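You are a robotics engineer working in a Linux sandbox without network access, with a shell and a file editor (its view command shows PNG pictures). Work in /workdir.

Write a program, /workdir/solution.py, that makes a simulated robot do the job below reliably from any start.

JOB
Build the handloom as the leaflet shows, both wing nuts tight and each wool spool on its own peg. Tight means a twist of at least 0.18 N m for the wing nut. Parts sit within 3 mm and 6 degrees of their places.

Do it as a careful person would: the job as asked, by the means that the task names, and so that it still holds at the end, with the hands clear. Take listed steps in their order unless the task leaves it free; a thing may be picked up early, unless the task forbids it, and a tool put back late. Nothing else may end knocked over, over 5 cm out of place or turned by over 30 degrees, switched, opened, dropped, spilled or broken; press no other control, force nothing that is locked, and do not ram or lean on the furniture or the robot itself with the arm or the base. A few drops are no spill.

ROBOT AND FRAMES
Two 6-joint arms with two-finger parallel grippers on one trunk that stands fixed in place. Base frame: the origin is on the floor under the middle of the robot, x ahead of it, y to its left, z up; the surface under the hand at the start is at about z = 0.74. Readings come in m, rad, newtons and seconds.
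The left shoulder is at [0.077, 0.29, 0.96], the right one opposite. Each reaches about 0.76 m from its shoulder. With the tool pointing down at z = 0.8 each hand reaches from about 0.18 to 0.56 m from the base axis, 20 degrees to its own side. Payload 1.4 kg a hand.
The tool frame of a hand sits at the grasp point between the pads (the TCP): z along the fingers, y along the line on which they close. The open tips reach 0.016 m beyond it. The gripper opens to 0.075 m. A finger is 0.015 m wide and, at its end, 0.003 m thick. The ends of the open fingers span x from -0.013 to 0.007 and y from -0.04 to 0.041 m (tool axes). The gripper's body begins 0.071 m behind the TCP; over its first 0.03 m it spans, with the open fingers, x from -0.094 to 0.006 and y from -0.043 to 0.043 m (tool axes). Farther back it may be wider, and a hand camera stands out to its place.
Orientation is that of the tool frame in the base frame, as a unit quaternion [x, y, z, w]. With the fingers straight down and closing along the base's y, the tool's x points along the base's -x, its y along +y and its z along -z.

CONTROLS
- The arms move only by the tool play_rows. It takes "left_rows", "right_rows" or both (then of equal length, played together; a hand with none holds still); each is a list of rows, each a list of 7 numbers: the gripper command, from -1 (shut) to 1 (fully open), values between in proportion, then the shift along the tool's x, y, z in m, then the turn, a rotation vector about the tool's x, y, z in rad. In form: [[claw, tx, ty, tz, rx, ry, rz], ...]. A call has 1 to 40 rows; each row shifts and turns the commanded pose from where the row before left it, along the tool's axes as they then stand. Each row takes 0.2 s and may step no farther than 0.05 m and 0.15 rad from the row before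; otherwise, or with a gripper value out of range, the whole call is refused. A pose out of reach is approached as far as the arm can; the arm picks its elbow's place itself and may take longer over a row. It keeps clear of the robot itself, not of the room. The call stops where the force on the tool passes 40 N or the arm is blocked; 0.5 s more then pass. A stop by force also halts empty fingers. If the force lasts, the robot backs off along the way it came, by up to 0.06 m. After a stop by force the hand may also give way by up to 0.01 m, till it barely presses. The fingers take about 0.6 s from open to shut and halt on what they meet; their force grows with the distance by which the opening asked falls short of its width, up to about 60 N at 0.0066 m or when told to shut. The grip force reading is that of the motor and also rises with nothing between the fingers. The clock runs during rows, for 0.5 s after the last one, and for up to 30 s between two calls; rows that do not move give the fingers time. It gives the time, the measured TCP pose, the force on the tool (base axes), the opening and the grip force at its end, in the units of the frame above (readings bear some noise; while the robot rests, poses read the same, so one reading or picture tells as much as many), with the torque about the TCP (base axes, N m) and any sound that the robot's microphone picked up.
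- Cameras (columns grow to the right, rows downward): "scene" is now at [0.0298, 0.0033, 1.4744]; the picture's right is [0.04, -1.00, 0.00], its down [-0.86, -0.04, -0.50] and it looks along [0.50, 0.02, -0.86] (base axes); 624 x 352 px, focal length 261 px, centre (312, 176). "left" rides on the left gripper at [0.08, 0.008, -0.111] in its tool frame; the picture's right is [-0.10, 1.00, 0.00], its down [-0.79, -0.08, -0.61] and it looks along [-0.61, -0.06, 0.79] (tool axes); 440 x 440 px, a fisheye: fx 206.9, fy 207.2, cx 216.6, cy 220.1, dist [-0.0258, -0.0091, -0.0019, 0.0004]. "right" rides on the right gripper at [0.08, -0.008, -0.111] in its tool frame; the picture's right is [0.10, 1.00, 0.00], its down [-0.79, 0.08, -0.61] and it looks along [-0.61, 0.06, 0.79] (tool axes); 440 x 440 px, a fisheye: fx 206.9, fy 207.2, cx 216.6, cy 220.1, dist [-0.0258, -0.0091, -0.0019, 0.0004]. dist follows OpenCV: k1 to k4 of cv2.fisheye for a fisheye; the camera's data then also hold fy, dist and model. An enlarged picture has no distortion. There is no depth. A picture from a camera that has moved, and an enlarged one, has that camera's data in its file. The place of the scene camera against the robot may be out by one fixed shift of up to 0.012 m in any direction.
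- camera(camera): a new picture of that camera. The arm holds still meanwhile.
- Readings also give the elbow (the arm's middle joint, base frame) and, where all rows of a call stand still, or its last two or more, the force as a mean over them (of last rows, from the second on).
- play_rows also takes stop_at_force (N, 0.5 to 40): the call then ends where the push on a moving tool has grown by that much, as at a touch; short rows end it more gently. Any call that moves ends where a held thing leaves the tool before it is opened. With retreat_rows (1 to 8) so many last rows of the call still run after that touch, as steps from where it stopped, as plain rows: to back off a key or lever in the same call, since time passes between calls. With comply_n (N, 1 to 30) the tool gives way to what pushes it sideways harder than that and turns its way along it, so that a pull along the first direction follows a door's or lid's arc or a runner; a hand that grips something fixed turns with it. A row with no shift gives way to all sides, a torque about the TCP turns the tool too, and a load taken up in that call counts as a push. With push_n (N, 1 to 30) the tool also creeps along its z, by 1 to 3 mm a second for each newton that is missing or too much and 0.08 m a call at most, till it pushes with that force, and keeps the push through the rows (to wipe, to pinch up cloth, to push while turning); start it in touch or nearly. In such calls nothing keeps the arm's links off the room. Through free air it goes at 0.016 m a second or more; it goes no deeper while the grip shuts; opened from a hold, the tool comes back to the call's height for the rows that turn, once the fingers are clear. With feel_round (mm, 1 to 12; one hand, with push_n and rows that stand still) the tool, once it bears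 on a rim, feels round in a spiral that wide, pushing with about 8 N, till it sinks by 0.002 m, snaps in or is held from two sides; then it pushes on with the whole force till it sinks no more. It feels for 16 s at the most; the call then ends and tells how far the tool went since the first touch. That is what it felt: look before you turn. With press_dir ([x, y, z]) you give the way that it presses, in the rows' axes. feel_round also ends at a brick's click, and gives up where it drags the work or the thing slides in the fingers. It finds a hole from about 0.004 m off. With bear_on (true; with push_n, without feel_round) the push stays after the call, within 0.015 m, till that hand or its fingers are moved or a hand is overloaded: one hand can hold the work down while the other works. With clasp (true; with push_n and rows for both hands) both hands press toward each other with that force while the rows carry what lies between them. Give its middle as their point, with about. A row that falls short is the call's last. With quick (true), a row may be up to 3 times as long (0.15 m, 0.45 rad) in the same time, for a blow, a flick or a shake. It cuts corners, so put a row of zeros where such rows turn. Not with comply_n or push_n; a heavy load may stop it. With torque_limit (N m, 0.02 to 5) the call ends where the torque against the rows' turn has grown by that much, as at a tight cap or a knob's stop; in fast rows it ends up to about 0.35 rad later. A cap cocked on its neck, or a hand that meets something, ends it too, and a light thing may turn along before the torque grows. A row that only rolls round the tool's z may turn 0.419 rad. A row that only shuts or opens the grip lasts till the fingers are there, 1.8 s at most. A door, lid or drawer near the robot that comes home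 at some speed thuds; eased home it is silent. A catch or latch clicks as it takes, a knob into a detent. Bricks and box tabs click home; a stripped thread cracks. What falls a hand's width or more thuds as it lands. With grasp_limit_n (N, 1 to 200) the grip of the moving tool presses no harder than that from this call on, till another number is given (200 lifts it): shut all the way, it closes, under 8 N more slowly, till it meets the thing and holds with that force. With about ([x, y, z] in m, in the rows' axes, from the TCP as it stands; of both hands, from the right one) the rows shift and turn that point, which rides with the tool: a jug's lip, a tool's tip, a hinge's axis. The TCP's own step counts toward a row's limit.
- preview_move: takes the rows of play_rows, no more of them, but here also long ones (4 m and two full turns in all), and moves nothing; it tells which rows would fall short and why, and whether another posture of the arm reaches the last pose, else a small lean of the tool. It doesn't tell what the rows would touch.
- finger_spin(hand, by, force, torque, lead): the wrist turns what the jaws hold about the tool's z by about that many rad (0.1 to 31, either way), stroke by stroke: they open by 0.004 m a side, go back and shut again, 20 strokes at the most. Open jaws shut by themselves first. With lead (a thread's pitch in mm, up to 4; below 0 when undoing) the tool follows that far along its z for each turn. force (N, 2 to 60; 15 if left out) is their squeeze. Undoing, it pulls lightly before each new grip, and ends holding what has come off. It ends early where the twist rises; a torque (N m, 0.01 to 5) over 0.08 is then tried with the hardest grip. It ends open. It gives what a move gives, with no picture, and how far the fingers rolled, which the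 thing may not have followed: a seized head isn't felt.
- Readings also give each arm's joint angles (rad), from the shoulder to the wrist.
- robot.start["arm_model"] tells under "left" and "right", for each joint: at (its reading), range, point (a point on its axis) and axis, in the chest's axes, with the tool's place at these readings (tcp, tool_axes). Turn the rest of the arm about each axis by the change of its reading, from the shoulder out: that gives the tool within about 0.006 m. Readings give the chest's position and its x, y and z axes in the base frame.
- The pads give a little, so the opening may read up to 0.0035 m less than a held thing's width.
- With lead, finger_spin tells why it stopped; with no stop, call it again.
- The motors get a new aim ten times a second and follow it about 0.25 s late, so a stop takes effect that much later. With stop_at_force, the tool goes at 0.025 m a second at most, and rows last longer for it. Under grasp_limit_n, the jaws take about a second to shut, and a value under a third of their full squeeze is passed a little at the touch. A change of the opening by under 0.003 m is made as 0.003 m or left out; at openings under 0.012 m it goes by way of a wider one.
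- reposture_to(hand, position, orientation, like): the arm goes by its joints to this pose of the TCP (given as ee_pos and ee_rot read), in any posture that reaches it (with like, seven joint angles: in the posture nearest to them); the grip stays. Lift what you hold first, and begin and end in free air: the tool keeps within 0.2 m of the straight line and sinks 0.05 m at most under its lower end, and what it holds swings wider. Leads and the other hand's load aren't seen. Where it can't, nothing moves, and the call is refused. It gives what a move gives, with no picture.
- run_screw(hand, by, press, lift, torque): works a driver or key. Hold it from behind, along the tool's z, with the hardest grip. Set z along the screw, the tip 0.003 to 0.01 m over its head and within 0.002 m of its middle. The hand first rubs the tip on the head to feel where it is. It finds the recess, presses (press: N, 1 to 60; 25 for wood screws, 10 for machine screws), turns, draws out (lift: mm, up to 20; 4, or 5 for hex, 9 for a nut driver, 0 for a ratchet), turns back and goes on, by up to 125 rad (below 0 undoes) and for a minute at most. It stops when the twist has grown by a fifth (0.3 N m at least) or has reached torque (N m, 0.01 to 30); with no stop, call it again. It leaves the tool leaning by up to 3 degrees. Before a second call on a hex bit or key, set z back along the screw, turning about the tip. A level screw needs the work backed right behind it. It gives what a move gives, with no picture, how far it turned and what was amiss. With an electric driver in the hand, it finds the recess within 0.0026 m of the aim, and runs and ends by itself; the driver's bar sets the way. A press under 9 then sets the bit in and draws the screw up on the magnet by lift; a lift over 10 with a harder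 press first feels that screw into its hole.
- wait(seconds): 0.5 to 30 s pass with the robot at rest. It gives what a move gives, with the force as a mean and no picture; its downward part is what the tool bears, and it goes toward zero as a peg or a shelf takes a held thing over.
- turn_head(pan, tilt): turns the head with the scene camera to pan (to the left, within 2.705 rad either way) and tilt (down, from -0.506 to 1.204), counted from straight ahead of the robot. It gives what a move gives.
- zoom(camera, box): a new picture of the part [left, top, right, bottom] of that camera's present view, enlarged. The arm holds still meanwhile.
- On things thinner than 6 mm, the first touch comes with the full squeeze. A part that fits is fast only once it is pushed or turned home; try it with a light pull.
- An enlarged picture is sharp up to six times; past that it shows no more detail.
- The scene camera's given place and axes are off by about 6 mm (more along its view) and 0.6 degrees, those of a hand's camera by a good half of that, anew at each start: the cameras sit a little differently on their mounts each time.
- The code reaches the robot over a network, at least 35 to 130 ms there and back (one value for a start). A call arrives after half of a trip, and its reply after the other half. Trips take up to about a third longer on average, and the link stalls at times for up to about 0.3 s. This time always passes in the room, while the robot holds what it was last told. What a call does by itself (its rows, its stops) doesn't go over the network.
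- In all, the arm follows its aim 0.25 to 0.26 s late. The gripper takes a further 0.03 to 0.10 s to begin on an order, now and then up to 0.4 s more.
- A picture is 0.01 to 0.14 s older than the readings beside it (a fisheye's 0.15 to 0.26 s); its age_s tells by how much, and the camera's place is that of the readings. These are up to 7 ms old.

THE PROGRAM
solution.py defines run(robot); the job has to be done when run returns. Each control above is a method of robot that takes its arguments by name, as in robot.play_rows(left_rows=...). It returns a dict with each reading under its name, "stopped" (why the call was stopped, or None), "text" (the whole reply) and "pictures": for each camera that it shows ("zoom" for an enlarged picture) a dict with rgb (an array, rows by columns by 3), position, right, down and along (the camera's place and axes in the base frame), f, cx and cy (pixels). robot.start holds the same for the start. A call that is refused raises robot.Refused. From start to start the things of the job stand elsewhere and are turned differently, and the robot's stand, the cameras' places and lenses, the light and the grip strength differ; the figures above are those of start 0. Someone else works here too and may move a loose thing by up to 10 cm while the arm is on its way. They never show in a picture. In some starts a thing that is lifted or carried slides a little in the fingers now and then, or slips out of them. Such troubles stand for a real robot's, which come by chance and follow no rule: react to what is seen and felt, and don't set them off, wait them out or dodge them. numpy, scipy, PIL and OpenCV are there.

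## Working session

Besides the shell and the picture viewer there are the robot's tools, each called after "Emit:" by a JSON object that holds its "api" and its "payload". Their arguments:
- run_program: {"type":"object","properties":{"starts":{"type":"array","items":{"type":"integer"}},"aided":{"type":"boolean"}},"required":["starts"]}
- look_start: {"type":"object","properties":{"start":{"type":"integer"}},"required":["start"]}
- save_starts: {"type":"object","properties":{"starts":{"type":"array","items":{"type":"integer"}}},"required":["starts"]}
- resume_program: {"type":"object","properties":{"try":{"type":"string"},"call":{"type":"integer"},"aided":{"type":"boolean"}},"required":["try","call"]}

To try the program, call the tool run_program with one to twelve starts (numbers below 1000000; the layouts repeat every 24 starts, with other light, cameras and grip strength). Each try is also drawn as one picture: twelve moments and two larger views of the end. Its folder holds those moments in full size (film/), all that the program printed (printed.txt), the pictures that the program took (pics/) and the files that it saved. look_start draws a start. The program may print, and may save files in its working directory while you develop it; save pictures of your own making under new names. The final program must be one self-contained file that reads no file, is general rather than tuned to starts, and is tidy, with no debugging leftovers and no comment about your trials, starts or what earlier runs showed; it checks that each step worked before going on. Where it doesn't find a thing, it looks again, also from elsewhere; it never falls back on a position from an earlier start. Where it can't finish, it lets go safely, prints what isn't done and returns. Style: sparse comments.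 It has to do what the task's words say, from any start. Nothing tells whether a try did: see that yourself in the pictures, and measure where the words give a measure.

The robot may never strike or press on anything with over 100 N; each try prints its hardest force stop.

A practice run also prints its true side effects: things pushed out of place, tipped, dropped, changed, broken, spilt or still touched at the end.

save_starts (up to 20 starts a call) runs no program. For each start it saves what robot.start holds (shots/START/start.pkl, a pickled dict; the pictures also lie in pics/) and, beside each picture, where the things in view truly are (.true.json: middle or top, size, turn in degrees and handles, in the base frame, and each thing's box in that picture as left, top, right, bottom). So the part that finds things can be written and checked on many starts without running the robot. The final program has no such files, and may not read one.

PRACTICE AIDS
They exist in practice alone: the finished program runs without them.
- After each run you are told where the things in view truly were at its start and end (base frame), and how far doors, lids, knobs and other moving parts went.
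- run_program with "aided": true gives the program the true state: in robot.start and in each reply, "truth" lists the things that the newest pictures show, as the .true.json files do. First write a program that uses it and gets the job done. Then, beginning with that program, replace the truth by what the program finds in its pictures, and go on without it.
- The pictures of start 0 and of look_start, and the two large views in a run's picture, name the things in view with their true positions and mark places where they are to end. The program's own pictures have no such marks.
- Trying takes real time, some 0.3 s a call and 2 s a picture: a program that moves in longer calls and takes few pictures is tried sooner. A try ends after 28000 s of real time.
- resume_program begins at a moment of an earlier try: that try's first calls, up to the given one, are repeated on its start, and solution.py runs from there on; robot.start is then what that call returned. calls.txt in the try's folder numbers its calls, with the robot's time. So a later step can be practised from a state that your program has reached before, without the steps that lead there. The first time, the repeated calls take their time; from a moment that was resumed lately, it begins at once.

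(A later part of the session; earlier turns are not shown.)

```bash
cd /workdir && cat src/f_parts.py src/g_survey.py src/h_cell.py
```

```text
# ---------------------------------------------------------------- how the parts lie, how they are held and where they go

LEANS = np.arange(-20, 66, 7.5)
WOOL = {"red": (0.60, 0.19, 0.21), "blue": (0.16, 0.27, 0.57), "cream": (0.33, 0.34, 0.33), "orange": (0.53, 0.31, 0.16)}
# Places on the tray's racks: x, y, z and heading.
RACKS = {"post": [(49, -200, 7, 0), (121, -200, 7, 0)], "lower beam": [(123, 0, 13.7, 0)], "top beam": [(53, 0, 13.7, 0)],
         "rod": [(0, -319.5, 21, 90)]}


def grip(point, yaw, lean):
    """The tool's pose with its pads at a point (mm), headed and leaned by so many degrees."""
    return pose(np.array(point) * MM, yaw=yaw * DEG) @ turned(EY, -lean * DEG) @ DOWN @ pose(-PAD)


def low(z, lean):
    return z + 2.4 * abs(np.sin(2 * lean * DEG))


class Kind:
    """A sort of part: its order of symmetry about z, the ways it can lie and its grasps."""

    def __init__(self, name, count, order, rests, *grasps):
        self.name, self.count, self.shape, self.racks = name, count, SHAPES[name], RACKS.get(name, [])
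        rows = [(grip(point, yaw, lean), width * MM, cost) for family in grasps for point, yaw, lean, width, cost in family]
        self.grasps = Grasps(self.shape, *(np.array(column) for column in zip(*rows)))
        self.same = yaws(order)
        if name == "rod":
            self.same = (turned(EY, span(45, 15) * DEG)[:, None] @ self.same).reshape(-1, 4, 4)
        self.stances = [self.resting(rot(np.array(turn) * DEG), np.arange(0, full, step)) for turn, full, step in rests]

    def resting(self, R, headings):
        """Poses that lay the part, turned by R and then to each heading, on z = 0 with its middle over the origin."""
        return turned(EZ, headings * DEG) @ pose(-np.r_[(R @ self.shape.middle)[:2], (self.shape.corners @ R[2]).min()], R)


UP = (0, 0, 0)
KINDS = {kind.name: kind for kind in (
    Kind("post", 2, 4, [], [((0, 0, 150), 0, a, 15.7, abs(a - 25) / 100) for a in np.arange(-20, 81, 10)]),
    Kind("lower beam", 1, 2, [(UP, 180, 3)],
         [((0, y, low(9, a)), 90, a, 34, (y / 90) ** 2) for y in range(-105, 106, 15) for a in LEANS]),
    Kind("top beam", 1, 2, [(UP, 180, 3)],
         [((0, y, low(6, a)), 90, a, 34, (y / 90) ** 2) for y in range(-75, 76, 25) for a in LEANS]),
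    Kind("rod", 1, 2, [(UP, 180, 3)], [((0, y, low(-1, a)), 90, a, 14, (y / 70) ** 2) for y in range(-60, 61, 20) for a in LEANS]),
    Kind("spool", 4, 24, [(UP, 1, 1)], [((0, 0, z), 0, a, 37, abs(z - 30) / 40) for z in (28, 36) for a in LEANS]),
    Kind("bracket", 2, 1, [(UP, 360, 15)], [((0, 0, low(8, a)), yaw, a, 32, 0) for yaw in (0, 180) for a in LEANS],
         [((-46.5, 0, low(10, a)), yaw, a, 16, 1) for yaw in (0, 180) for a in LEANS]),
    Kind("nut", 2, 2, [(UP, 180, 18)], [((0, 0, low(7.8, a)), 0, a, 17, 0) for a in LEANS],
         [((0, 0, 13.5), 90, a, 41, 1) for a in LEANS]))}


class Part(Node):
    def __init__(self, kind, T):
        super().__init__(kind.name, T, kind.shape)
        self.kind, self.slot, self.colour = kind, None, None
        self.refusals, self.doubted, self.tight = 0, False, False

    def corners(self):
        return apply(self.T, self.shape.corners)


class Slot:
    """A part's place on the base, the heights above it at which it threads on, and the points that must line up."""

    def __init__(self, name, kind, place, gates, keys=((0, 0, 0),)):
        self.name, self.kind, self.part, self.setbacks = name, KINDS[kind], None, 0
        self.seats = pose(np.array(place) * MM) @ (yaws(24) if kind == "nut" else self.kind.same)
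        self.gates, self.keys = np.array(gates) * MM, np.array(keys) * MM
        self.top = self.gates[0, 0] + 0.018

    def suits(self, part):
        return part.kind is self.kind and part.slot is None and part.name in (self.kind.name, self.name)

    def done(self):
        return self.part is not None and not self.part.doubted and (self.part.tight or self.kind.name != "nut")


def leaflet_steps():
    sides = (("right", -100), ("left", 100))
    ends = ((0, -100, 0), (0, 100, 0))
    corners = ((-8, -8, 0), (8, 8, 0))
    return ([Slot(side + " post", "post", (40, y, 6.5), [(19.5, 0.9)], corners) for side, y in sides[::-1]]
            + [Slot("lower beam", "lower beam", (40, 0, 41.3), [(163, 2.5), (134, 2), (70, 1.1)], ends)]
            + [Slot(side + " bracket", "bracket", (40, y, 111), [(93.5, 2), (64, 0.9)], corners) for side, y in sides]
            + [Slot("heddle rod", "rod", (4.7, 0, 125.4), [(13, 1.1)], ends)]
            + [Slot("top beam", "top beam", (40, 0, 175.6), [(29, 1.1)], ends)]
            + [Slot(side + " wing nut", "nut", (40, y, 200), [(4.5, 0.7)]) for side, y in sides[::-1]]
            + [Slot(colour + " spool", "spool", (-46.1, y, 25.7), [(30, 1.1)]) for colour, y in zip(WOOL, PEGS[::-1])])


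# ---------------------------------------------------------------- finding things

SURE = 0.63
LEVELS = TABLE + np.array([0, 6, 13.7, 31.7]) * MM


def patch(middle, x, y, step):
    return middle + grid(span(x, step), span(y, step), [0])


def refine(view, node, known):
    """Fit one thing to a view; gives how sure the match is."""
    family = [node] + [n for n in known if node in n.chain()[1:]]
    fit([view], family, {node: spread(4, 0.01, 0.01, 6)}, known, (5, 4, 2, 1.5))
    return agreement(family)


def search(view, node, stances, spots, cover, slack=2, wood=None):
    """Try a thing in each stance at each spot, ignoring what `cover` hides; gives the likeliest poses with their scores."""
    rest = copy.copy(view)
    rest.maps = {slack: view.edge_map(slack) * (1 - cv2.dilate(silhouette(view, cover), np.ones((3, 3))))}
    cells = np.unique(np.floor(spots[:, :2] / 0.16), axis=0, return_inverse=True)[1].ravel()
    found = []
    for group in (spots[cells == k] for k in np.unique(cells)):
        steps = group - group.mean(0)
        for stance in stances:
            node.T = pose(group.mean(0)) @ stance
            score = sweep(rest, [node], node, np.c_[steps, 0 * steps], slack=slack, most=110)
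            if wood is not None:
                inner = 0.8 * node.shape.skin[::len(node.shape.skin) // 40] + 0.2 * node.shape.middle
                uv, J = view.slope(apply(node.T, inner))
                share = view.sample(uv + np.einsum("nij,kj->kni", J, steps), wood).mean((1, 2))
                score *= np.minimum(0.3 + share, 1)
            found.append((score.max(), pose(group[score.argmax()]) @ stance))
    return sorted(found, key=lambda f: -f[0])[:8]


class Scene:
    """What stands on the table."""

    def __init__(self):
        self.tray, self.base, self.leaflet = (Node(name, np.eye(4), SHAPES[name]) for name in ("tray", "base", "leaflet"))
        self.racks, self.floor = (Node(name, np.eye(4), SHAPES[name], self.tray) for name in ("racks", "floor"))
        self.marks = [self.tray, self.racks, self.base]
        self.parts, self.slots = [], leaflet_steps()
        self.white = np.ones(3)

    def loose(self):
        return [part for part in self.parts if part.parent is None]

    def seat(self, part, slot):
        """Enter a part as fitted, in the nearest of the poses that its slot allows."""
        seats = self.base.T @ slot.seats
        part.T = seats[np.linalg.norm(between(seats, part.T[None])[:, 3:], axis=1).argmin()]
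        part.ride(self.base)
        part.slot, slot.part = slot, part

    def lose(self, part):
        self.parts.remove(part)
        if part.slot:
            part.slot.part = None

    def locate(self, view, node, spots, turn, step, known):
        """Keep a large thing where it still matches, else search for it."""
        was, things = node.T, known + self.marks + self.parts
        if node.p.any() and refine(view, node, things) > 0.5:
            if norm(between(was, node.T) * [1, 1, 1, 0, 0, 0.15]) < 4 * MM:
                node.T = was
            return
        found = []
        for _, node.T in search(view, node, turned(EZ, span(turn, step) * DEG), spots, known, 4):
            found.append((refine(view, node, things), node.T))
        sure, node.T = max(found, key=lambda f: f[0])
        if sure < 0.3:
            node.T = was
            raise Setback("the %s is not to be seen" % node.name)

    def settle(self, view, part):
        """Slide a part along the line of sight onto the lowest surface where it has room."""
        T, P = part.T, apply(part.T, part.shape.skin)
        middle, bottom = P.mean(0), part.corners()[:, 2].min()
        sole = ((0.7 * P + 0.3 * middle) * [1, 1, 0] + (bottom + 2.5 * MM) * EZ)[P[:, 2] < P[:, 2].min() + 1.5 * MM]
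        sight = middle - view.eye.p
        for level in LEVELS:
            shift = sight * (level - bottom) / sight[2]
            part.T = pose(shift) @ T
            if all(n.shape.distance(apply(inv(n.T), sole + shift)).min() > 0 for n in (self.floor, self.racks, self.base)):
                break

    def guesses(self, view, part, known):
        """Batches of scored poses to try: in the racks, lying on the table, lying on the base."""
        yield [(0.6, self.tray.T @ pose(np.array(place) * MM, yaw=yaw * DEG)) for *place, yaw in part.kind.racks]
        rgb = cv2.blur(view.rgb, (3, 3)) / self.white
        warm = np.clip(((rgb[..., 0] - rgb[..., 2]) / (rgb.sum(2) + 0.1) - 0.02) / 0.04, 0, 1).astype(np.float32)
        wood = warm * (1 - silhouette(view, known))
        spots = apply(self.tray.T, patch([0.1, 0, FLOOR - TABLE], 0.315, 0.6, 0.003))
        uv = view.project(spots + 0.02 * EZ)
        spots = spots[view.inside(uv) & (view.sample(uv, cv2.blur(wood, (41, 41)))[:, 0] > 0.05)]
        for stances in part.kind.stances:
            yield search(view, part, stances, spots, known, wood=None if part.kind.name == "spool" else wood)
        spots = apply(self.base.T, patch([0, 0, 0.0257], 0.075, 0.135, 0.003))
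        for stances in part.kind.stances:
            yield search(view, part, stances, spots, [n for n in known if n is not self.base])

    def find(self, view, kind, hands):
        """Look for one more part of a kind."""
        part, known = Part(kind, np.eye(4)), hands + self.marks + self.parts + [self.leaflet]
        best, where = 0.0, None
        for lying, batch in enumerate(self.guesses(view, part, known)):
            for score, part.T in batch:
                if score > 0.3 and refine(view, part, known) > 0.3:
                    if lying:
                        self.settle(view, part)
                    sure = (3 * refine(view, part, known) + score) / 4
                    core = apply(part.T, 0.7 * part.shape.skin + 0.3 * part.shape.middle)
                    if sure > best and all((n.shape.distance(apply(inv(n.T), core)) < 0).mean() < 0.1 for n in self.parts):
                        best, where = sure, part.T
            if best > SURE:
                break
        self.note("   find", kind.name, "%.2f" % best, where if where is None else where[:3, 3])
        if best > SURE:
            part.T = where
            self.parts.append(part)
        return best > SURE

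    def find_missing(self, view, hands):
        for kind in KINDS.values():
            while sum(part.kind is kind for part in self.parts) < kind.count and self.find(view, kind, hands):
                if kind.name == "spool":
                    self.parts[-1].colour = self.colour(view, self.parts[-1])
        spools = [part for part in self.parts if part.kind.name == "spool"]
        if spools:
            apart = [[norm(spool.colour - wool) for wool in WOOL.values()] for spool in spools]
            for i, k in zip(*linear_sum_assignment(apart)):
                spools[i].name = list(WOOL)[k] + " spool"

    def colour(self, view, spool):
        P = spool.shape.skin[abs(spool.shape.skin[:, 2] - 0.025) < 0.012]
        eye = apply(inv(spool.T), view.eye.p)
        P = apply(spool.T, P[P[:, :2] @ eye[:2] > 0.011 * norm(eye[:2])])
        rgb = np.median(view.sample(view.project(P)), axis=0) / self.white
        return rgb / rgb.sum()

    def update(self, view, hands):
        """Bring the model up to date from a view of the whole table."""
        first = not self.leaflet.p.any()
        if not first:
            things = self.marks + [part for part in self.parts if part not in hands]
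            fit([view], things, {view.eye.parent: spread(5, 8, 0.5, 0.3)}, things + hands, (6, 4, 2, 1.5))
        self.locate(view, self.tray, patch([0.46, -0.03, TABLE], 0.16, 0.2, 0.004), 6, 1, hands)
        middle = apply(self.tray.T, [-0.075, 0, FLOOR - TABLE])
        self.locate(view, self.base, patch(middle, 0.11, 0.11, 0.004), 30, 3, hands + [self.tray])
        if first:
            flat = spread(9, 0.01, 0.01, 1)
            fit([view], self.marks, {view.eye.parent: spread(0.1, 8, 0.6, 0.01), self.tray: flat, self.base: flat}, self.marks)
            self.locate(view, self.leaflet, patch(apply(self.tray.T, [0.22, 0, 0]), 0.08, 0.1, 0.004), 20, 2, self.marks)
            beside = apply(self.tray.T, grid(span(0.15, 0.01), [-0.42, 0.42], [0]))
            self.white = np.median(view.sample(view.project(beside)), axis=0)
        for part in [part for part in self.parts if part.parent in (None, self.base)]:
            was = part.T
            refine(view, part, hands + self.marks + self.parts)
            amiss = part.points > 15 and part.match < 0.5
            self.note("   check", part.name, "%.2f %d" % (part.match, part.points), part.p - was[:3, 3])
            if part.slot:
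                part.doubted, part.T = amiss or norm(part.p - was[:3, 3]) > 6 * MM, was
            elif amiss:
                self.lose(part)
        self.find_missing(view, hands)


# ---------------------------------------------------------------- the workplace, as the robot sees it

ON_TABLE = spread(2, 0.1, 0.1, 3)


class Cell(Scene):
    def __init__(self, robot):
        super().__init__()
        self.robot, self.head, self.stale = robot, None, False
        self.rng = np.random.default_rng(0)
        self.arms = [Arm(robot, side) for side in ("left", "right")]
        self.room = [Node("stand", np.eye(4), STAND), Node("table", np.eye(4), TABLETOP), self.floor, self.leaflet]

    def other(self, arm):
        return self.arms[arm is self.arms[0]]

    def obstacles(self, *but):
        return [n for n in self.room + self.marks + self.parts if n not in but]

    def blockers(self, own):
        return self.marks + self.parts + own.body[:5] + self.other(own).body

    def survey(self):
        """With both arms out of the way, go over the table with the head's camera."""
        for arm in self.arms:
            self.park(arm)
        pictures = [self.robot.camera(camera="scene")["pictures"]["scene"]]
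        self.head = self.head or Node("head", camera_pose(pictures[0]))
        for left, top in itertools.product((0, 208, 416), (70, 187)):
            pictures.append(self.robot.zoom(camera="scene", box=[left, top, left + 208, top + 117])["pictures"]["zoom"])
        view = overhead([View(picture, self.head) for picture in pictures], np.array([0.15, -0.74]), np.array([0.9, 0.66]))
        self.update(view, [arm.held for arm in self.arms if arm.held] + self.arms[0].body + self.arms[1].body)
        self.stale = False
        return view

    def calibrate(self, arm):
        """Find how the camera sits on the hand, from its view of the fingers."""
        basis = np.diag(spread(2.5, 2.5, 0.4, 0.4))
        for gap in (0.06, 0.016):
            arm.jaws(gap, rows=4)
            views = arm.pictures(np.vstack([apply(n.T, n.shape.corners[:16]) for n in arm.tips]))
            if gap > 0.05:
                steps = grid(span(7, 0.7), span(7, 0.7), span(9, 3), [0], [0], [0]) @ freedom(arm.eye.T, arm.eye, 1).T
                arm.eye.T = moved(arm.eye.T, steps[sweep(views[0], arm.tips, arm.eye, steps, arm.body[:4], 1).argmax()])
            cov = fit(views, arm.tips, {arm.eye: basis}, arm.body[:4], (4, 3, 2, 1.5))[arm.eye]
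            basis = np.linalg.cholesky(4 * cov)

    def look(self, arm, foci=(), target=None, leeway=ON_TABLE, play=0.5):
        """Fix the hand's pose against the things in view, along with that of the loose parts, a target and a held part."""
        views, blockers = arm.pictures(*foci), self.blockers(arm)
        things = [n for n in self.marks + self.parts if n is not arm.held]
        before = {n: n.local for n in self.marks + self.parts}
        arm.forget()
        doubt = arm.doubt(arm.q)
        blur = (norm(doubt[3:]) + norm(doubt[:3]) / 0.25) / DEG
        free = {part: ON_TABLE for part in self.loose()}
        free.update({arm.tool: doubt, self.base: spread(play, 0.05, 0.05, 0.6 * play)})
        if target:
            free[target] = leeway
        for wide in (min(2 * blur, 9) * (blur > 1), 9):
            steps = grid([0], [0], [0], span(wide, 0.4), span(wide, 0.4), span(0.7 * wide, 1.5)) @ freedom(arm.eye.T, arm.eye, 1).T
            best = steps[sweep(views[0], things, arm.tool, steps, blockers, 2, arm.eye.p).argmax()]
            arm.tool.T = turned(best[3:], 1, arm.eye.p) @ arm.tool.T
            fit(views[:1], things, {arm.tool: doubt}, blockers, (5, 3), {n: MM for n in things})
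            if agreement(things) > 0.5:
                break
            arm.update(arm.q)
        trust = {n: 0.5 * MM for n in things if n not in free}
        for thorough in (False, True):
            if arm.held:
                free[arm.held] = self.regrip(arm, views, blockers, thorough)
            if target:
                self.pick_out(target, views, blockers, thorough)
            cov = fit(views, self.marks + self.parts, free, blockers, (4, 3, 2, 1.5), trust)
            amiss = [n for n in (arm.held, target) if n and n.points > 10 and n.match < 0.6]
            if not amiss:
                break
        fair = agreement(things) > 0.4
        for node in before:
            if not fair or (node in free and node.match < 0.45):
                node.local = before[node]
        if fair:
            arm.learn(arm.q, arm.tool.T, cov[arm.tool])
        arm.update(arm.q)
        if not fair:
            raise Setback("the %s camera does not show what it should" % arm.side)
        self.stale |= any(n.points > 40 and n.match < 0.3 for n in self.parts + [self.base])
        for part in amiss:
            if part.match < 0.45:
                raise Missing("the %s is not where it was" % part.name)
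        return views

    def pick_out(self, part, views, blockers, thorough):
        """Find a nut's heading on its stud; if need be, a part that hangs above its seat, or a loose one that lies a little off."""
        if part.slot and part.kind.name == "nut":
            hunt(views, part, part.T @ yaws(30)[:15], np.eye(4), grid([0], [0], span(1 + 8 * thorough, 1), [0], [0], [0]), blockers)
        elif part.slot and thorough:
            poses = raised(part.T, np.arange(0, part.slot.top, 0.01))
            hunt(views, part, poses, np.eye(4), grid([0], [0], span(5, 1), [0], [0], [0]), blockers)
        elif thorough:
            poses = turned(EZ, span(12, 4) * DEG, part.p) @ part.T
            hunt(views, part, poses, np.eye(4), grid(span(12, 1), span(12, 1), [0], [0], [0], [0]), blockers)

    def regrip(self, arm, views, blockers, thorough):
        """Find how the held part has slid or swung between the pads; gives its remaining freedom."""
        part, pads = arm.held, arm.tool.T @ pose(PAD)
        fine = min(0.05 / np.linalg.norm(part.corners() - pads[:3, 3], axis=1).max(), 1.4)
        slide, swing = (12, 40) if thorough else (3, 0)
        poses = np.vstack([turned(pads[:3, 1], span(swing, 10) * DEG, pads[:3, 3]) @ arm.flattened(g) for g in arm.grasps])
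        hunt(views, part, poses, pads, grid(span(slide, 1), [0], span(slide, 1), [0], span(6, fine), [0]), blockers)
        return freedom(pads, part, [0.8, 0.5, 0.8, 0.7, 1.5, 0.7])

    def travel(self, arm, T):
        self.park(self.other(arm))
        way = route(arm, arm.postures(T[None])[0], self.obstacles(arm.held) + self.other(arm).body)
        arm.lag, arm.parked = (arm.lag + np.outer([-1, 1], FRICTION)) / 2, False
        arm.follow([q for a, b in zip(way, way[1:]) for q in arm.steps(a, b, 0.03)])

    def park(self, arm):
        if not arm.parked:
            self.travel(arm, arm.home)
            arm.go_home()

    def tour(self, arm):
        """Learn the arm's errors from a few places high over the tray."""
        self.calibrate(arm)
        for x, y, z, yaw, lean in ((0.30, 0.3, 1.03, -10, 5), (0.40, 0.12, 1.06, -50, 25), (0.36, 0.30, 1.01, -70, 20)):
            T = pose((x, self.base.p[1] + y * arm.out, z)) @ grip((0, 0, 0), yaw * arm.out, lean)
            if arm.solve(T)[1] > 0:
                self.travel(arm, T)
                self.look(arm, play=2.5)

    def lookouts(self, arm, target, distance, *see_through):
        """Free tool poses from which the hand's camera has a clear view of a point, the steepest views first."""
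        R = np.array([grip((0, 0, 0), yaw, lean) for lean in range(-10, 66, 15) for yaw in span(150, 15)])
        sight = R[:, :3, :3] @ [-0.3, 0, 0.95]
        T = pose(target - distance * sight - R[:, :3, :3] @ arm.eye.local[:3, 3], R[:, :3, :3])
        Q, room = arm.solve(T)
        keep = np.flatnonzero(room > 0.15)
        if len(keep):
            keep = keep[clearance(arm, Q[keep], self.obstacles()) > 0.02]
        for node in self.obstacles(*see_through):
            back = inv(node.T)
            keep = keep[~node.shape.hides(apply(back, target), apply(back, target - distance * sight[keep]))]
        return T[keep]

    def scout(self, wanted):
        """Go over the table with the hands' cameras till wanted() finds something."""
        for x, y in itertools.product((0.22, 0.05, -0.12), (-0.3, 0.3, -0.1, 0.1)):
            spot, arm = apply(self.tray.T, [x, y, 0.04]), self.arms[y < 0]
            for T in self.lookouts(arm, spot, 0.3)[:1]:
                self.travel(arm, T)
                view = overhead(self.look(arm), spot[:2] - 0.16, spot[:2] + 0.16)
                self.find_missing(view, arm.body[:4])
            if wanted():
                return
```

```bash
cd /workdir && cat src/i_job.py src/j_job.py
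```

```text
# ---------------------------------------------------------------- taking and setting parts

NUDGES = np.array([(0, 0, 0), (0, 0, 0), (1, 0, 0), (-1, 0, 0), (0, 1, 0), (0, -1, 0)]) * MM
LIFT, DETOUR = 0.04, 6.0


class Handler(Cell):
    def costs(self, arm, part, grasps, places, height):
        return rate(arm, grasps, places, height, self.obstacles(part))

    def rests(self, part):
        """Poses on the tray's floor, well clear of everything, where a part can be set down for a new grasp."""
        spots = apply(self.tray.T, patch([0, 0, FLOOR - TABLE], 0.12, 0.32, 0.04))
        others = [n for n in self.marks + self.parts if n is not part]
        room = np.min([n.shape.distance(apply(inv(n.T), spots + 0.007 * EZ)) for n in others], 0)
        spots = spots[np.argsort(np.hypot(*(spots - self.base.p)[:, :2].T) - 4 * np.minimum(room, 0.08))[:12]]
        places = (pose(spots)[:, None] @ part.kind.resting(np.eye(3), np.arange(0, 360, 30))).reshape(-1, 4, 4)
        return places[clearances([(part.shape, places, 0)], others, 0.02).min((1, 2)) > 0.008]

    def onward(self, part, slot):
        """The resting poses from which some arm can take a part to its slot, and the cost of that."""
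        places = self.rests(part)
        total = np.full(len(places), np.inf)
        for arm in self.arms if len(places) else ():
            put = self.costs(arm, part, part.kind.grasps, self.base.T @ slot.seats, slot.top)[0].min(0) + part.kind.grasps.cost
            best = np.argsort(put)[:8]
            total = np.minimum(total, (self.costs(arm, part, part.kind.grasps.only(best), places, LIFT)[0] + put[best]).min(1))
        best = np.argsort(total)[:30]
        return places[best], total[best]

    def plans(self, slot, grasps):
        """Ways to take a part for a slot, in a grasp that can set it there or else on a resting place: cost first."""
        takes, plans = [], []
        for part, arm in itertools.product(filter(slot.suits, self.parts), self.arms):
            take, way = self.costs(arm, part, grasps, part.T @ slot.kind.same, LIFT)
            take = take + grasps.cost + self.rng.uniform(0, min(slot.setbacks, 3), take.shape)
            rows = np.flatnonzero(np.isfinite(take.min(0)))
            if len(rows):
                takes.append((arm, part, grasps.only(rows), take[:, rows], way[:, rows]))

        def add(cost, arm, part, fit, take, way):
            turn, i = np.unravel_index((take + cost).argmin(), take.shape)
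            plans.append((take[turn, i] + cost[i], arm, part, part.T @ slot.kind.same[turn], fit.T[i], fit.width[i], way[turn, i]))

        for option in takes:
            add(self.costs(*option[:3], self.base.T @ slot.seats, slot.top)[0].min(0), *option)
        for option in takes if takes and min(plan[0] for plan in plans) > DETOUR else ():
            places, onward = self.onward(option[1], slot)
            if len(places):
                add((self.costs(*option[:3], places, LIFT)[0] + onward[:, None]).min(0) + DETOUR / 2, *option)
        return [plan for plan in plans if np.isfinite(plan[0])]

    def fetch(self, slot):
        """Take up a part for a slot: in a square grasp where the arms reach one, else with the hand tipped."""
        plans = self.plans(slot, slot.kind.grasps)
        for angle in (6, 12, 18, 24):
            if min([plan[0] for plan in plans], default=np.inf) > 2 * DETOUR - 3:
                plans += self.plans(slot, slot.kind.grasps.tipped(angle * DEG))
        if not plans:
            raise Setback("no way to bring the %s" % slot.name)
        cost, arm, part, part.T, grasp, width, way = min(plans, key=lambda plan: plan[0])
        self.note("plan", slot.name, arm.side, "%.1f" % cost, part.p, apply(grasp, PAD), grasp[:3, 2], "tip %.0f" % (np.arcsin(grasp[2, 1]) / DEG), way)
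        self.take(arm, part, grasp, width, way)

    def steer(self, arm, where, back, keys, close, look):
        """Approach and look till the key points, which ride with the tool, are where they would be with it at where()."""
        for _ in range(4):
            arm.approach(where(), back)
            look()
            miss = apply(where(), keys()) - apply(arm.tool.T, keys())
            self.note("  steer", miss[np.linalg.norm(miss, axis=1).argmax()])
            miss = np.linalg.norm(miss * [1, 1, 0.35], axis=1).max()
            if miss < close:
                return
        if miss > close + 3 * MM:
            raise Setback("the %s hand does not come to its place" % arm.side)

    def take(self, arm, part, grasp, width, way):
        def at(distance):
            return backed(part.T @ grasp, way, distance)

        def look():
            self.look(arm, [apply(at(0), box(-20, 20, -30, 30, 0, 20) * MM)], part)
            if self.stale:
                raise Setback("something has been moved")

        arm.jaws(width + SPARE)
        self.travel(arm, at(BACK_OFF))
        look()
        back = (at(0.014) - at(0))[:3, 3]
        self.steer(arm, lambda: at(0.022), back, lambda: [PAD], 2.5 * MM, look)
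        self.steer(arm, lambda: at(0), back, lambda: [PAD], 1.3 * MM, look)
        arm.jaws(0, rows=3, grasp_limit_n=25 if part.kind.name == "spool" else 200)
        self.note("gap", arm.gap, width)
        if not 0.75 * width - 2 * MM < arm.gap < width + 4 * MM:
            raise Setback("the %s is not in the fingers" % part.name)
        part.ride(arm.tool)
        slope = np.arcsin(grasp[2, 1])
        arm.held, arm.grasps = part, [askew(grasp, a) for a in np.linspace(0, slope, round(abs(slope) / (3 * DEG)) + 1)]
        arm.glide(raised(arm.tool.T, LIFT), 0.004)
        self.look(arm, [part.corners()])
        self.withdraw(arm)

    def lower(self, arm, seat, gates, keys):
        """Bring the held part straight down to a pose in the base's frame, lining it up afresh at each gate."""
        part = arm.held

        def at(height, nudge=NUDGES[0]):
            return pose(nudge + height * EZ) @ self.base.T @ seat @ inv(part.local)

        def look():
            spots = apply(part.T, keys)
            spots = spots if np.ptp(spots, axis=0).max() > 0.1 else spots.mean(0)[None]
            self.look(arm, [p + box(-15, 15, -15, 15, -15, 20) * MM for p in spots])
            return (apply(part.T, keys) - apply(self.base.T @ seat, keys))[:, 2].max()

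        self.travel(arm, at(gates[0, 0] + 0.018))
        look()
        for height, close in gates:
            for nudge in NUDGES:
                self.steer(arm, lambda: at(height + 0.004, nudge), 0.014 * EZ, lambda: apply(part.local, keys), close, look)
                arm.glide(at(max(height - 0.007, -0.003), nudge), 0.002)
                above = look()
                self.note("gate", height, above)
                if above < max(height - 2.5 * MM, 1.5 * MM):
                    break
            else:
                raise Setback("the %s does not go on" % part.name)
        for press in (0.003, 0.008, 0.014):
            if above > 1.2 * MM:
                arm.glide(at(-press), 0.003)
                above = look()
                self.note("down", above)
        if above > 2.5 * MM:
            raise Setback("the %s does not go home" % part.name)

    def release(self, arm, way):
        arm.held.ride(None)
        arm.held = None
        arm.jaws(arm.gap + SPARE + 2 * MM)
        arm.glide(backed(arm.tool.T, way, BACK_OFF), 0.006)

    def in_hand(self, arm):
        return Grasps(arm.held.shape, inv(arm.held.local)[None], np.array([arm.gap]), np.zeros(1))

    def set_down(self, arm, slot):
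        """Leave the held part on the tray, where it can be taken in a better grasp."""
        part = arm.held
        places, onward = self.onward(part, slot)
        if len(places):
            cost, way = self.costs(arm, part, self.in_hand(arm), places, LIFT)
            cost = cost[:, 0] + onward
        if not len(places) or not np.isfinite(cost.min()):
            raise Setback("no place to set the %s down" % part.name)
        self.note("set down", places[cost.argmin(), :3, 3], "%.1f" % cost.min())
        seat = inv(self.base.T) @ places[cost.argmin()]
        self.lower(arm, seat, np.array([[2, 3]]) * MM, np.zeros((1, 3)))
        self.release(arm, way[cost.argmin(), 0])
        part.T = pose(part.p * [1, 1, 0] + places[cost.argmin(), 2, 3] * EZ, yaw=yaw_of(part.T))
        self.look(arm, [part.corners()], part)

    def deliver(self, arm, slot):
        """Fit the held part, or set it down if this grasp does not serve."""
        part = arm.held
        cost, way = (x[:, 0] for x in self.costs(arm, part, self.in_hand(arm), self.base.T @ slot.seats, slot.top))
        turns = np.zeros(len(cost), int)
        if slot.kind.name == "nut":
            turns = np.cumprod([np.roll(cost, k) < 6 for k in range(1, 9)], 0).sum(0)
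        best = (cost - 0.3 * turns).argmin()
        self.note("deliver", "%.1f" % cost[best], turns[best])
        if cost[best] > 2 * DETOUR or part.refusals > 1:
            part.refusals = 0
            return self.set_down(arm, slot)
        part.refusals += 1
        self.lower(arm, slot.seats[best], slot.gates, slot.keys)
        if turns[best]:
            self.swing(arm, part, arm.tool.T, np.arange(1, 3 * turns[best] + 1) * 5 * DEG, 3 * MM)
        self.release(arm, way[best])
        self.seat(part, slot)
        self.inspect(arm, part)

    def swing(self, arm, nut, start, angles, press):
        """Turn the tool clockwise about a nut's axis, through angles from a pose."""
        arm.follow(arm.postures(raised(turned(EZ, -angles, nut.p) @ start, -press)))

    def inspect(self, arm, part):
        """Check that a fitted part is in its seat; one that is not counts as loose again, or as lost."""
        seat, slot, part.doubted = part.local, part.slot, False
        try:
            self.look(arm, [part.corners()], part, spread(1, 1, 1.5, 3))
        except Missing:
            self.lose(part)
            raise
        off = between(seat, part.local)
        self.note("inspect", off[:3], (off[3:] / DEG).round(1).tolist(), "%.2f %d" % (part.match, part.points))
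        if norm(off[:3]) > 2.7 * MM or norm(off[3:5]) > 5.5 * DEG:
            part.ride(None)
            part.slot = slot.part = None
            raise Setback("the %s is not in its seat" % slot.name)
        part.local = pose(np.r_[seat[:2, 3], part.local[2, 3]], yaw=yaw_of(part.local)) if part.kind.name == "nut" else seat

    def verify(self, slot):
        """Have a hand's camera tell whether a slot holds its part."""
        part = slot.part
        if part is None:
            part = Part(slot.kind, self.base.T @ slot.seats[0])
            part.name, part.colour = (slot.name, WOOL[slot.name.split()[0]]) if slot.kind.name == "spool" else (part.name, None)
        middle = apply(part.T, part.shape.middle)
        for arm in self.arms[::1 if middle[1] > 0 else -1]:
            for T in self.lookouts(arm, middle, 0.22, part)[:1]:
                self.travel(arm, T)
                if slot.part is None:
                    self.parts.append(part)
                    self.seat(part, slot)
                return self.inspect(arm, part)

    def withdraw(self, arm):
        """Get the hand, with what it holds, straight out into free air."""
        ways = []
        for way in (1,) if arm.held else (0, 1):
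            Q, room = arm.solve(backed(arm.tool.T, way, np.arange(0.005, 0.22, 0.005)[:, None]))
            free = clearance(arm, Q, self.obstacles(arm.held))
            end = np.argmax(np.r_[(free > 0.01) | (room < -0.1), True][:len(Q)])
            ways.append((free[:end + 1].mean() - (room[end] < -0.1), list(Q[:end + 1])))
        path = max(ways, key=lambda w: w[0])[1]
        if len(path) > 1:
            arm.follow(path)


# ---------------------------------------------------------------- the wing nuts, and the job as a whole

NUT_GRIPS = np.array([grip((0, 0, 12), 0, lean) for lean in (10, 20, 30, 40, 50, 60)])
NOTCH = 5 * DEG
PITCH, NUT_SEAT = 1.25 * MM, 191.8 * MM
SNUG, TIGHT = 0.1, 0.33


class Job(Handler):
    def wrench(self, nut):
        """By arm, heading and lean: what a notch of a stroke on the nut is worth there, and the way in."""
        grips = Grasps(nut.shape, NUT_GRIPS, np.full(len(NUT_GRIPS), 0.044), None)
        cost, way = np.swapaxes([self.costs(arm, nut, grips, pose(nut.p) @ yaws(72), MM) for arm in self.arms], 0, 1)
        if not np.isfinite(cost.min()):
            raise Setback("no hand can turn the nut")
        return 1 - (cost - cost.min()) / 3, way

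    def next_stroke(self, nut, worth, last, snug):
        """Arm, lean, first heading and notches of the best stroke, gripping the hub or the wing tips."""
        strokes = []
        for quarter in range(4):
            heading = yaw_of(nut.T) + quarter * np.pi / 2
            gain = np.cumsum(worth[:, (round(heading / NOTCH) - np.arange(38)) % 72], 1)
            if snug:
                gain = np.minimum(gain - 10 * (quarter % 2 == 0), 8) + 0.01 * gain
            if last:
                gain[last[0], :, last[1]] += 5 - 4 * snug
            side, notches, lean = np.unravel_index(gain.argmax(), gain.shape)
            strokes.append((gain.max(), side, lean, heading, notches))
        return max(strokes)[1:]

    def surround(self, arm, nut, grasp, way, swing):
        """Bring the open fingers round a nut on its stud: by a swing about it if one is given, else from outside."""
        def at(distance):
            return backed(nut.T @ grasp, way, distance)

        def look():
            self.look(arm, [nut.corners()], nut, spread(0.3, 0.7, 0.1, 4))
            axis = apply(self.base.T, nut.slot.seats[0, :3, 3])
            nut.T = pose(np.r_[axis[:2], nut.p[2]], yaw=heading + wrap(yaw_of(nut.T) - heading, np.pi))

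        heading = yaw_of(nut.T)
        if swing is None:
            arm.jaws(0.056)
            self.travel(arm, at(BACK_OFF))
        else:
            arm.arrive(arm.postures(turned(EZ, np.linspace(-swing, 0, int(abs(swing) / 0.1) + 2), nut.p) @ at(0)))
        look()
        miss = between(at(0) @ pose(PAD), arm.tool.T @ pose(PAD))
        self.note("  round", miss[:3], "%.0f" % (miss[5] / DEG))
        if norm(miss[:3]) > 2.5 * MM or abs(miss[5]) > 8 * DEG:
            back = (at(0.014) - at(0))[:3, 3]
            if swing is None:
                self.steer(arm, lambda: at(0.022), back, lambda: [PAD], 2.5 * MM, look)
            self.steer(arm, lambda: at(0), back, lambda: [PAD], 2 * MM, look)

    def screw(self, nut):
        """Turn a nut down its stud stroke by stroke, feeling for the twist once it is near the beam."""
        worth, ways = self.wrench(nut)
        last, arm, snug, idle, total = None, None, False, [], 0.0
        for _ in range(60):
            side, lean, heading, notches = self.next_stroke(nut, worth, last, snug)
            way, swing = ways[side, round(heading / NOTCH) % 72, lean], None
            if last == (side, lean):
                now = yaw_of(arm.tool.T @ inv(NUT_GRIPS[lean]))
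                swing = (heading - now + 0.5) % (2 * np.pi) - 0.5
                if worth[side, np.rint(np.linspace(now, now + swing, 72) / NOTCH).astype(int)[2:] % 72, lean].min() < -2:
                    swing = None
            if arm and swing is None:
                self.withdraw(arm)
            arm, last = self.arms[side], (side, lean)
            self.surround(arm, nut, pose(yaw=heading - yaw_of(nut.T)) @ NUT_GRIPS[lean], way, swing)
            arm.jaws(0, rows=3, grasp_limit_n=200)
            if arm.gap < 10 * MM:
                raise Setback("the nut is not in the fingers")
            to_go = (nut.local[2, 3] - NUT_SEAT) / PITCH
            start, twists, gap = arm.tool.T, [], arm.gap
            for steps in [notches] if to_go > 2 and total < 4 else [2] * (notches // 2):
                self.swing(arm, nut, start, (len(twists) * 2 + np.arange(1, steps + 1)) * NOTCH, 3 * MM * (to_go > 5.5))
                twists.append(arm.twist - np.median(idle or [0.1]))
                if twists[-1] > TIGHT:
                    break
                if len(idle) < 12:
                    idle.append(arm.twist)
            turn = between(start, arm.tool.T)[5]
            total -= turn / (2 * np.pi)
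            nut.T = raised(turned(EZ, turn, nut.p) @ nut.T, turn / (2 * np.pi) * PITCH)
            snug = snug or (to_go < 2 and max(twists) > SNUG)
            self.note("stroke", arm.side, int(lean), "h %.0f n %d turn %.0f total %.2f to go %.1f gap %.1f %.1f idle %.2f" % (
                heading / DEG, notches, turn / DEG, total, to_go, gap * 1e3, arm.gap * 1e3, np.median(idle)), np.round(twists, 2).tolist())
            arm.jaws(0.056)
            if twists[-1] > TIGHT:
                break
        self.withdraw(arm)
        self.inspect(arm, nut)
        nut.tight = twists[-1] > TIGHT and nut.local[2, 3] < NUT_SEAT + 2 * MM
        if not nut.tight:
            raise Setback("the nut does not come tight")

    def recover(self):
        """After a setback: see what the hands still hold, draw them out and go over the table again."""
        for arm in self.arms:
            if arm.held and arm.gap < 2.5 * MM:
                self.lose(arm.held)
                arm.held = None
            if not arm.held and arm.claw == -1 and arm.gap > 2.5 * MM:
                arm.jaws(arm.gap + SPARE)
            if not arm.parked:
                self.withdraw(arm)
        self.survey()

    def work_on(self, slot):
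        """Take the next step towards filling a slot."""
        holder = [arm for arm in self.arms if arm.held]
        if holder and slot.suits(holder[0].held) and not slot.part:
            self.deliver(holder[0], slot)
        elif holder:
            self.set_down(holder[0], next(s for s in self.slots if s.suits(holder[0].held) and not s.part))
        elif slot.part and slot.part.doubted:
            self.verify(slot)
        elif slot.part:
            self.screw(slot.part)
        elif any(map(slot.suits, self.parts)):
            self.fetch(slot)
        else:
            self.survey()
            if not any(map(slot.suits, self.parts)) and slot.setbacks % 2:
                self.verify(slot)
            if not any(map(slot.suits, self.parts)) and not slot.part:
                self.scout(lambda: any(map(slot.suits, self.parts)))
                if not any(map(slot.suits, self.parts)):
                    raise Setback("the %s is not to be found" % slot.name)

    def prepare(self):
        for arm in self.arms:
            arm.go_home()
        self.robot.turn_head(pan=0.0, tilt=1.04)
        self.survey()
        for arm in self.arms[::-1]:
            self.tour(arm)

    def build(self):
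        for _ in range(150):
            slot = next((slot for slot in self.slots if not slot.done()), None)
            if slot is None:
                self.survey()
                if all(slot.done() for slot in self.slots):
                    return
                continue
            try:
                self.note("step", slot.name)
                if self.stale:
                    self.recover()
                else:
                    self.work_on(slot)
            except Setback as why:
                self.note("SETBACK", slot.name, why)
                self.stale, slot.setbacks = True, slot.setbacks + 1
                if slot.setbacks > 4:
                    raise
```

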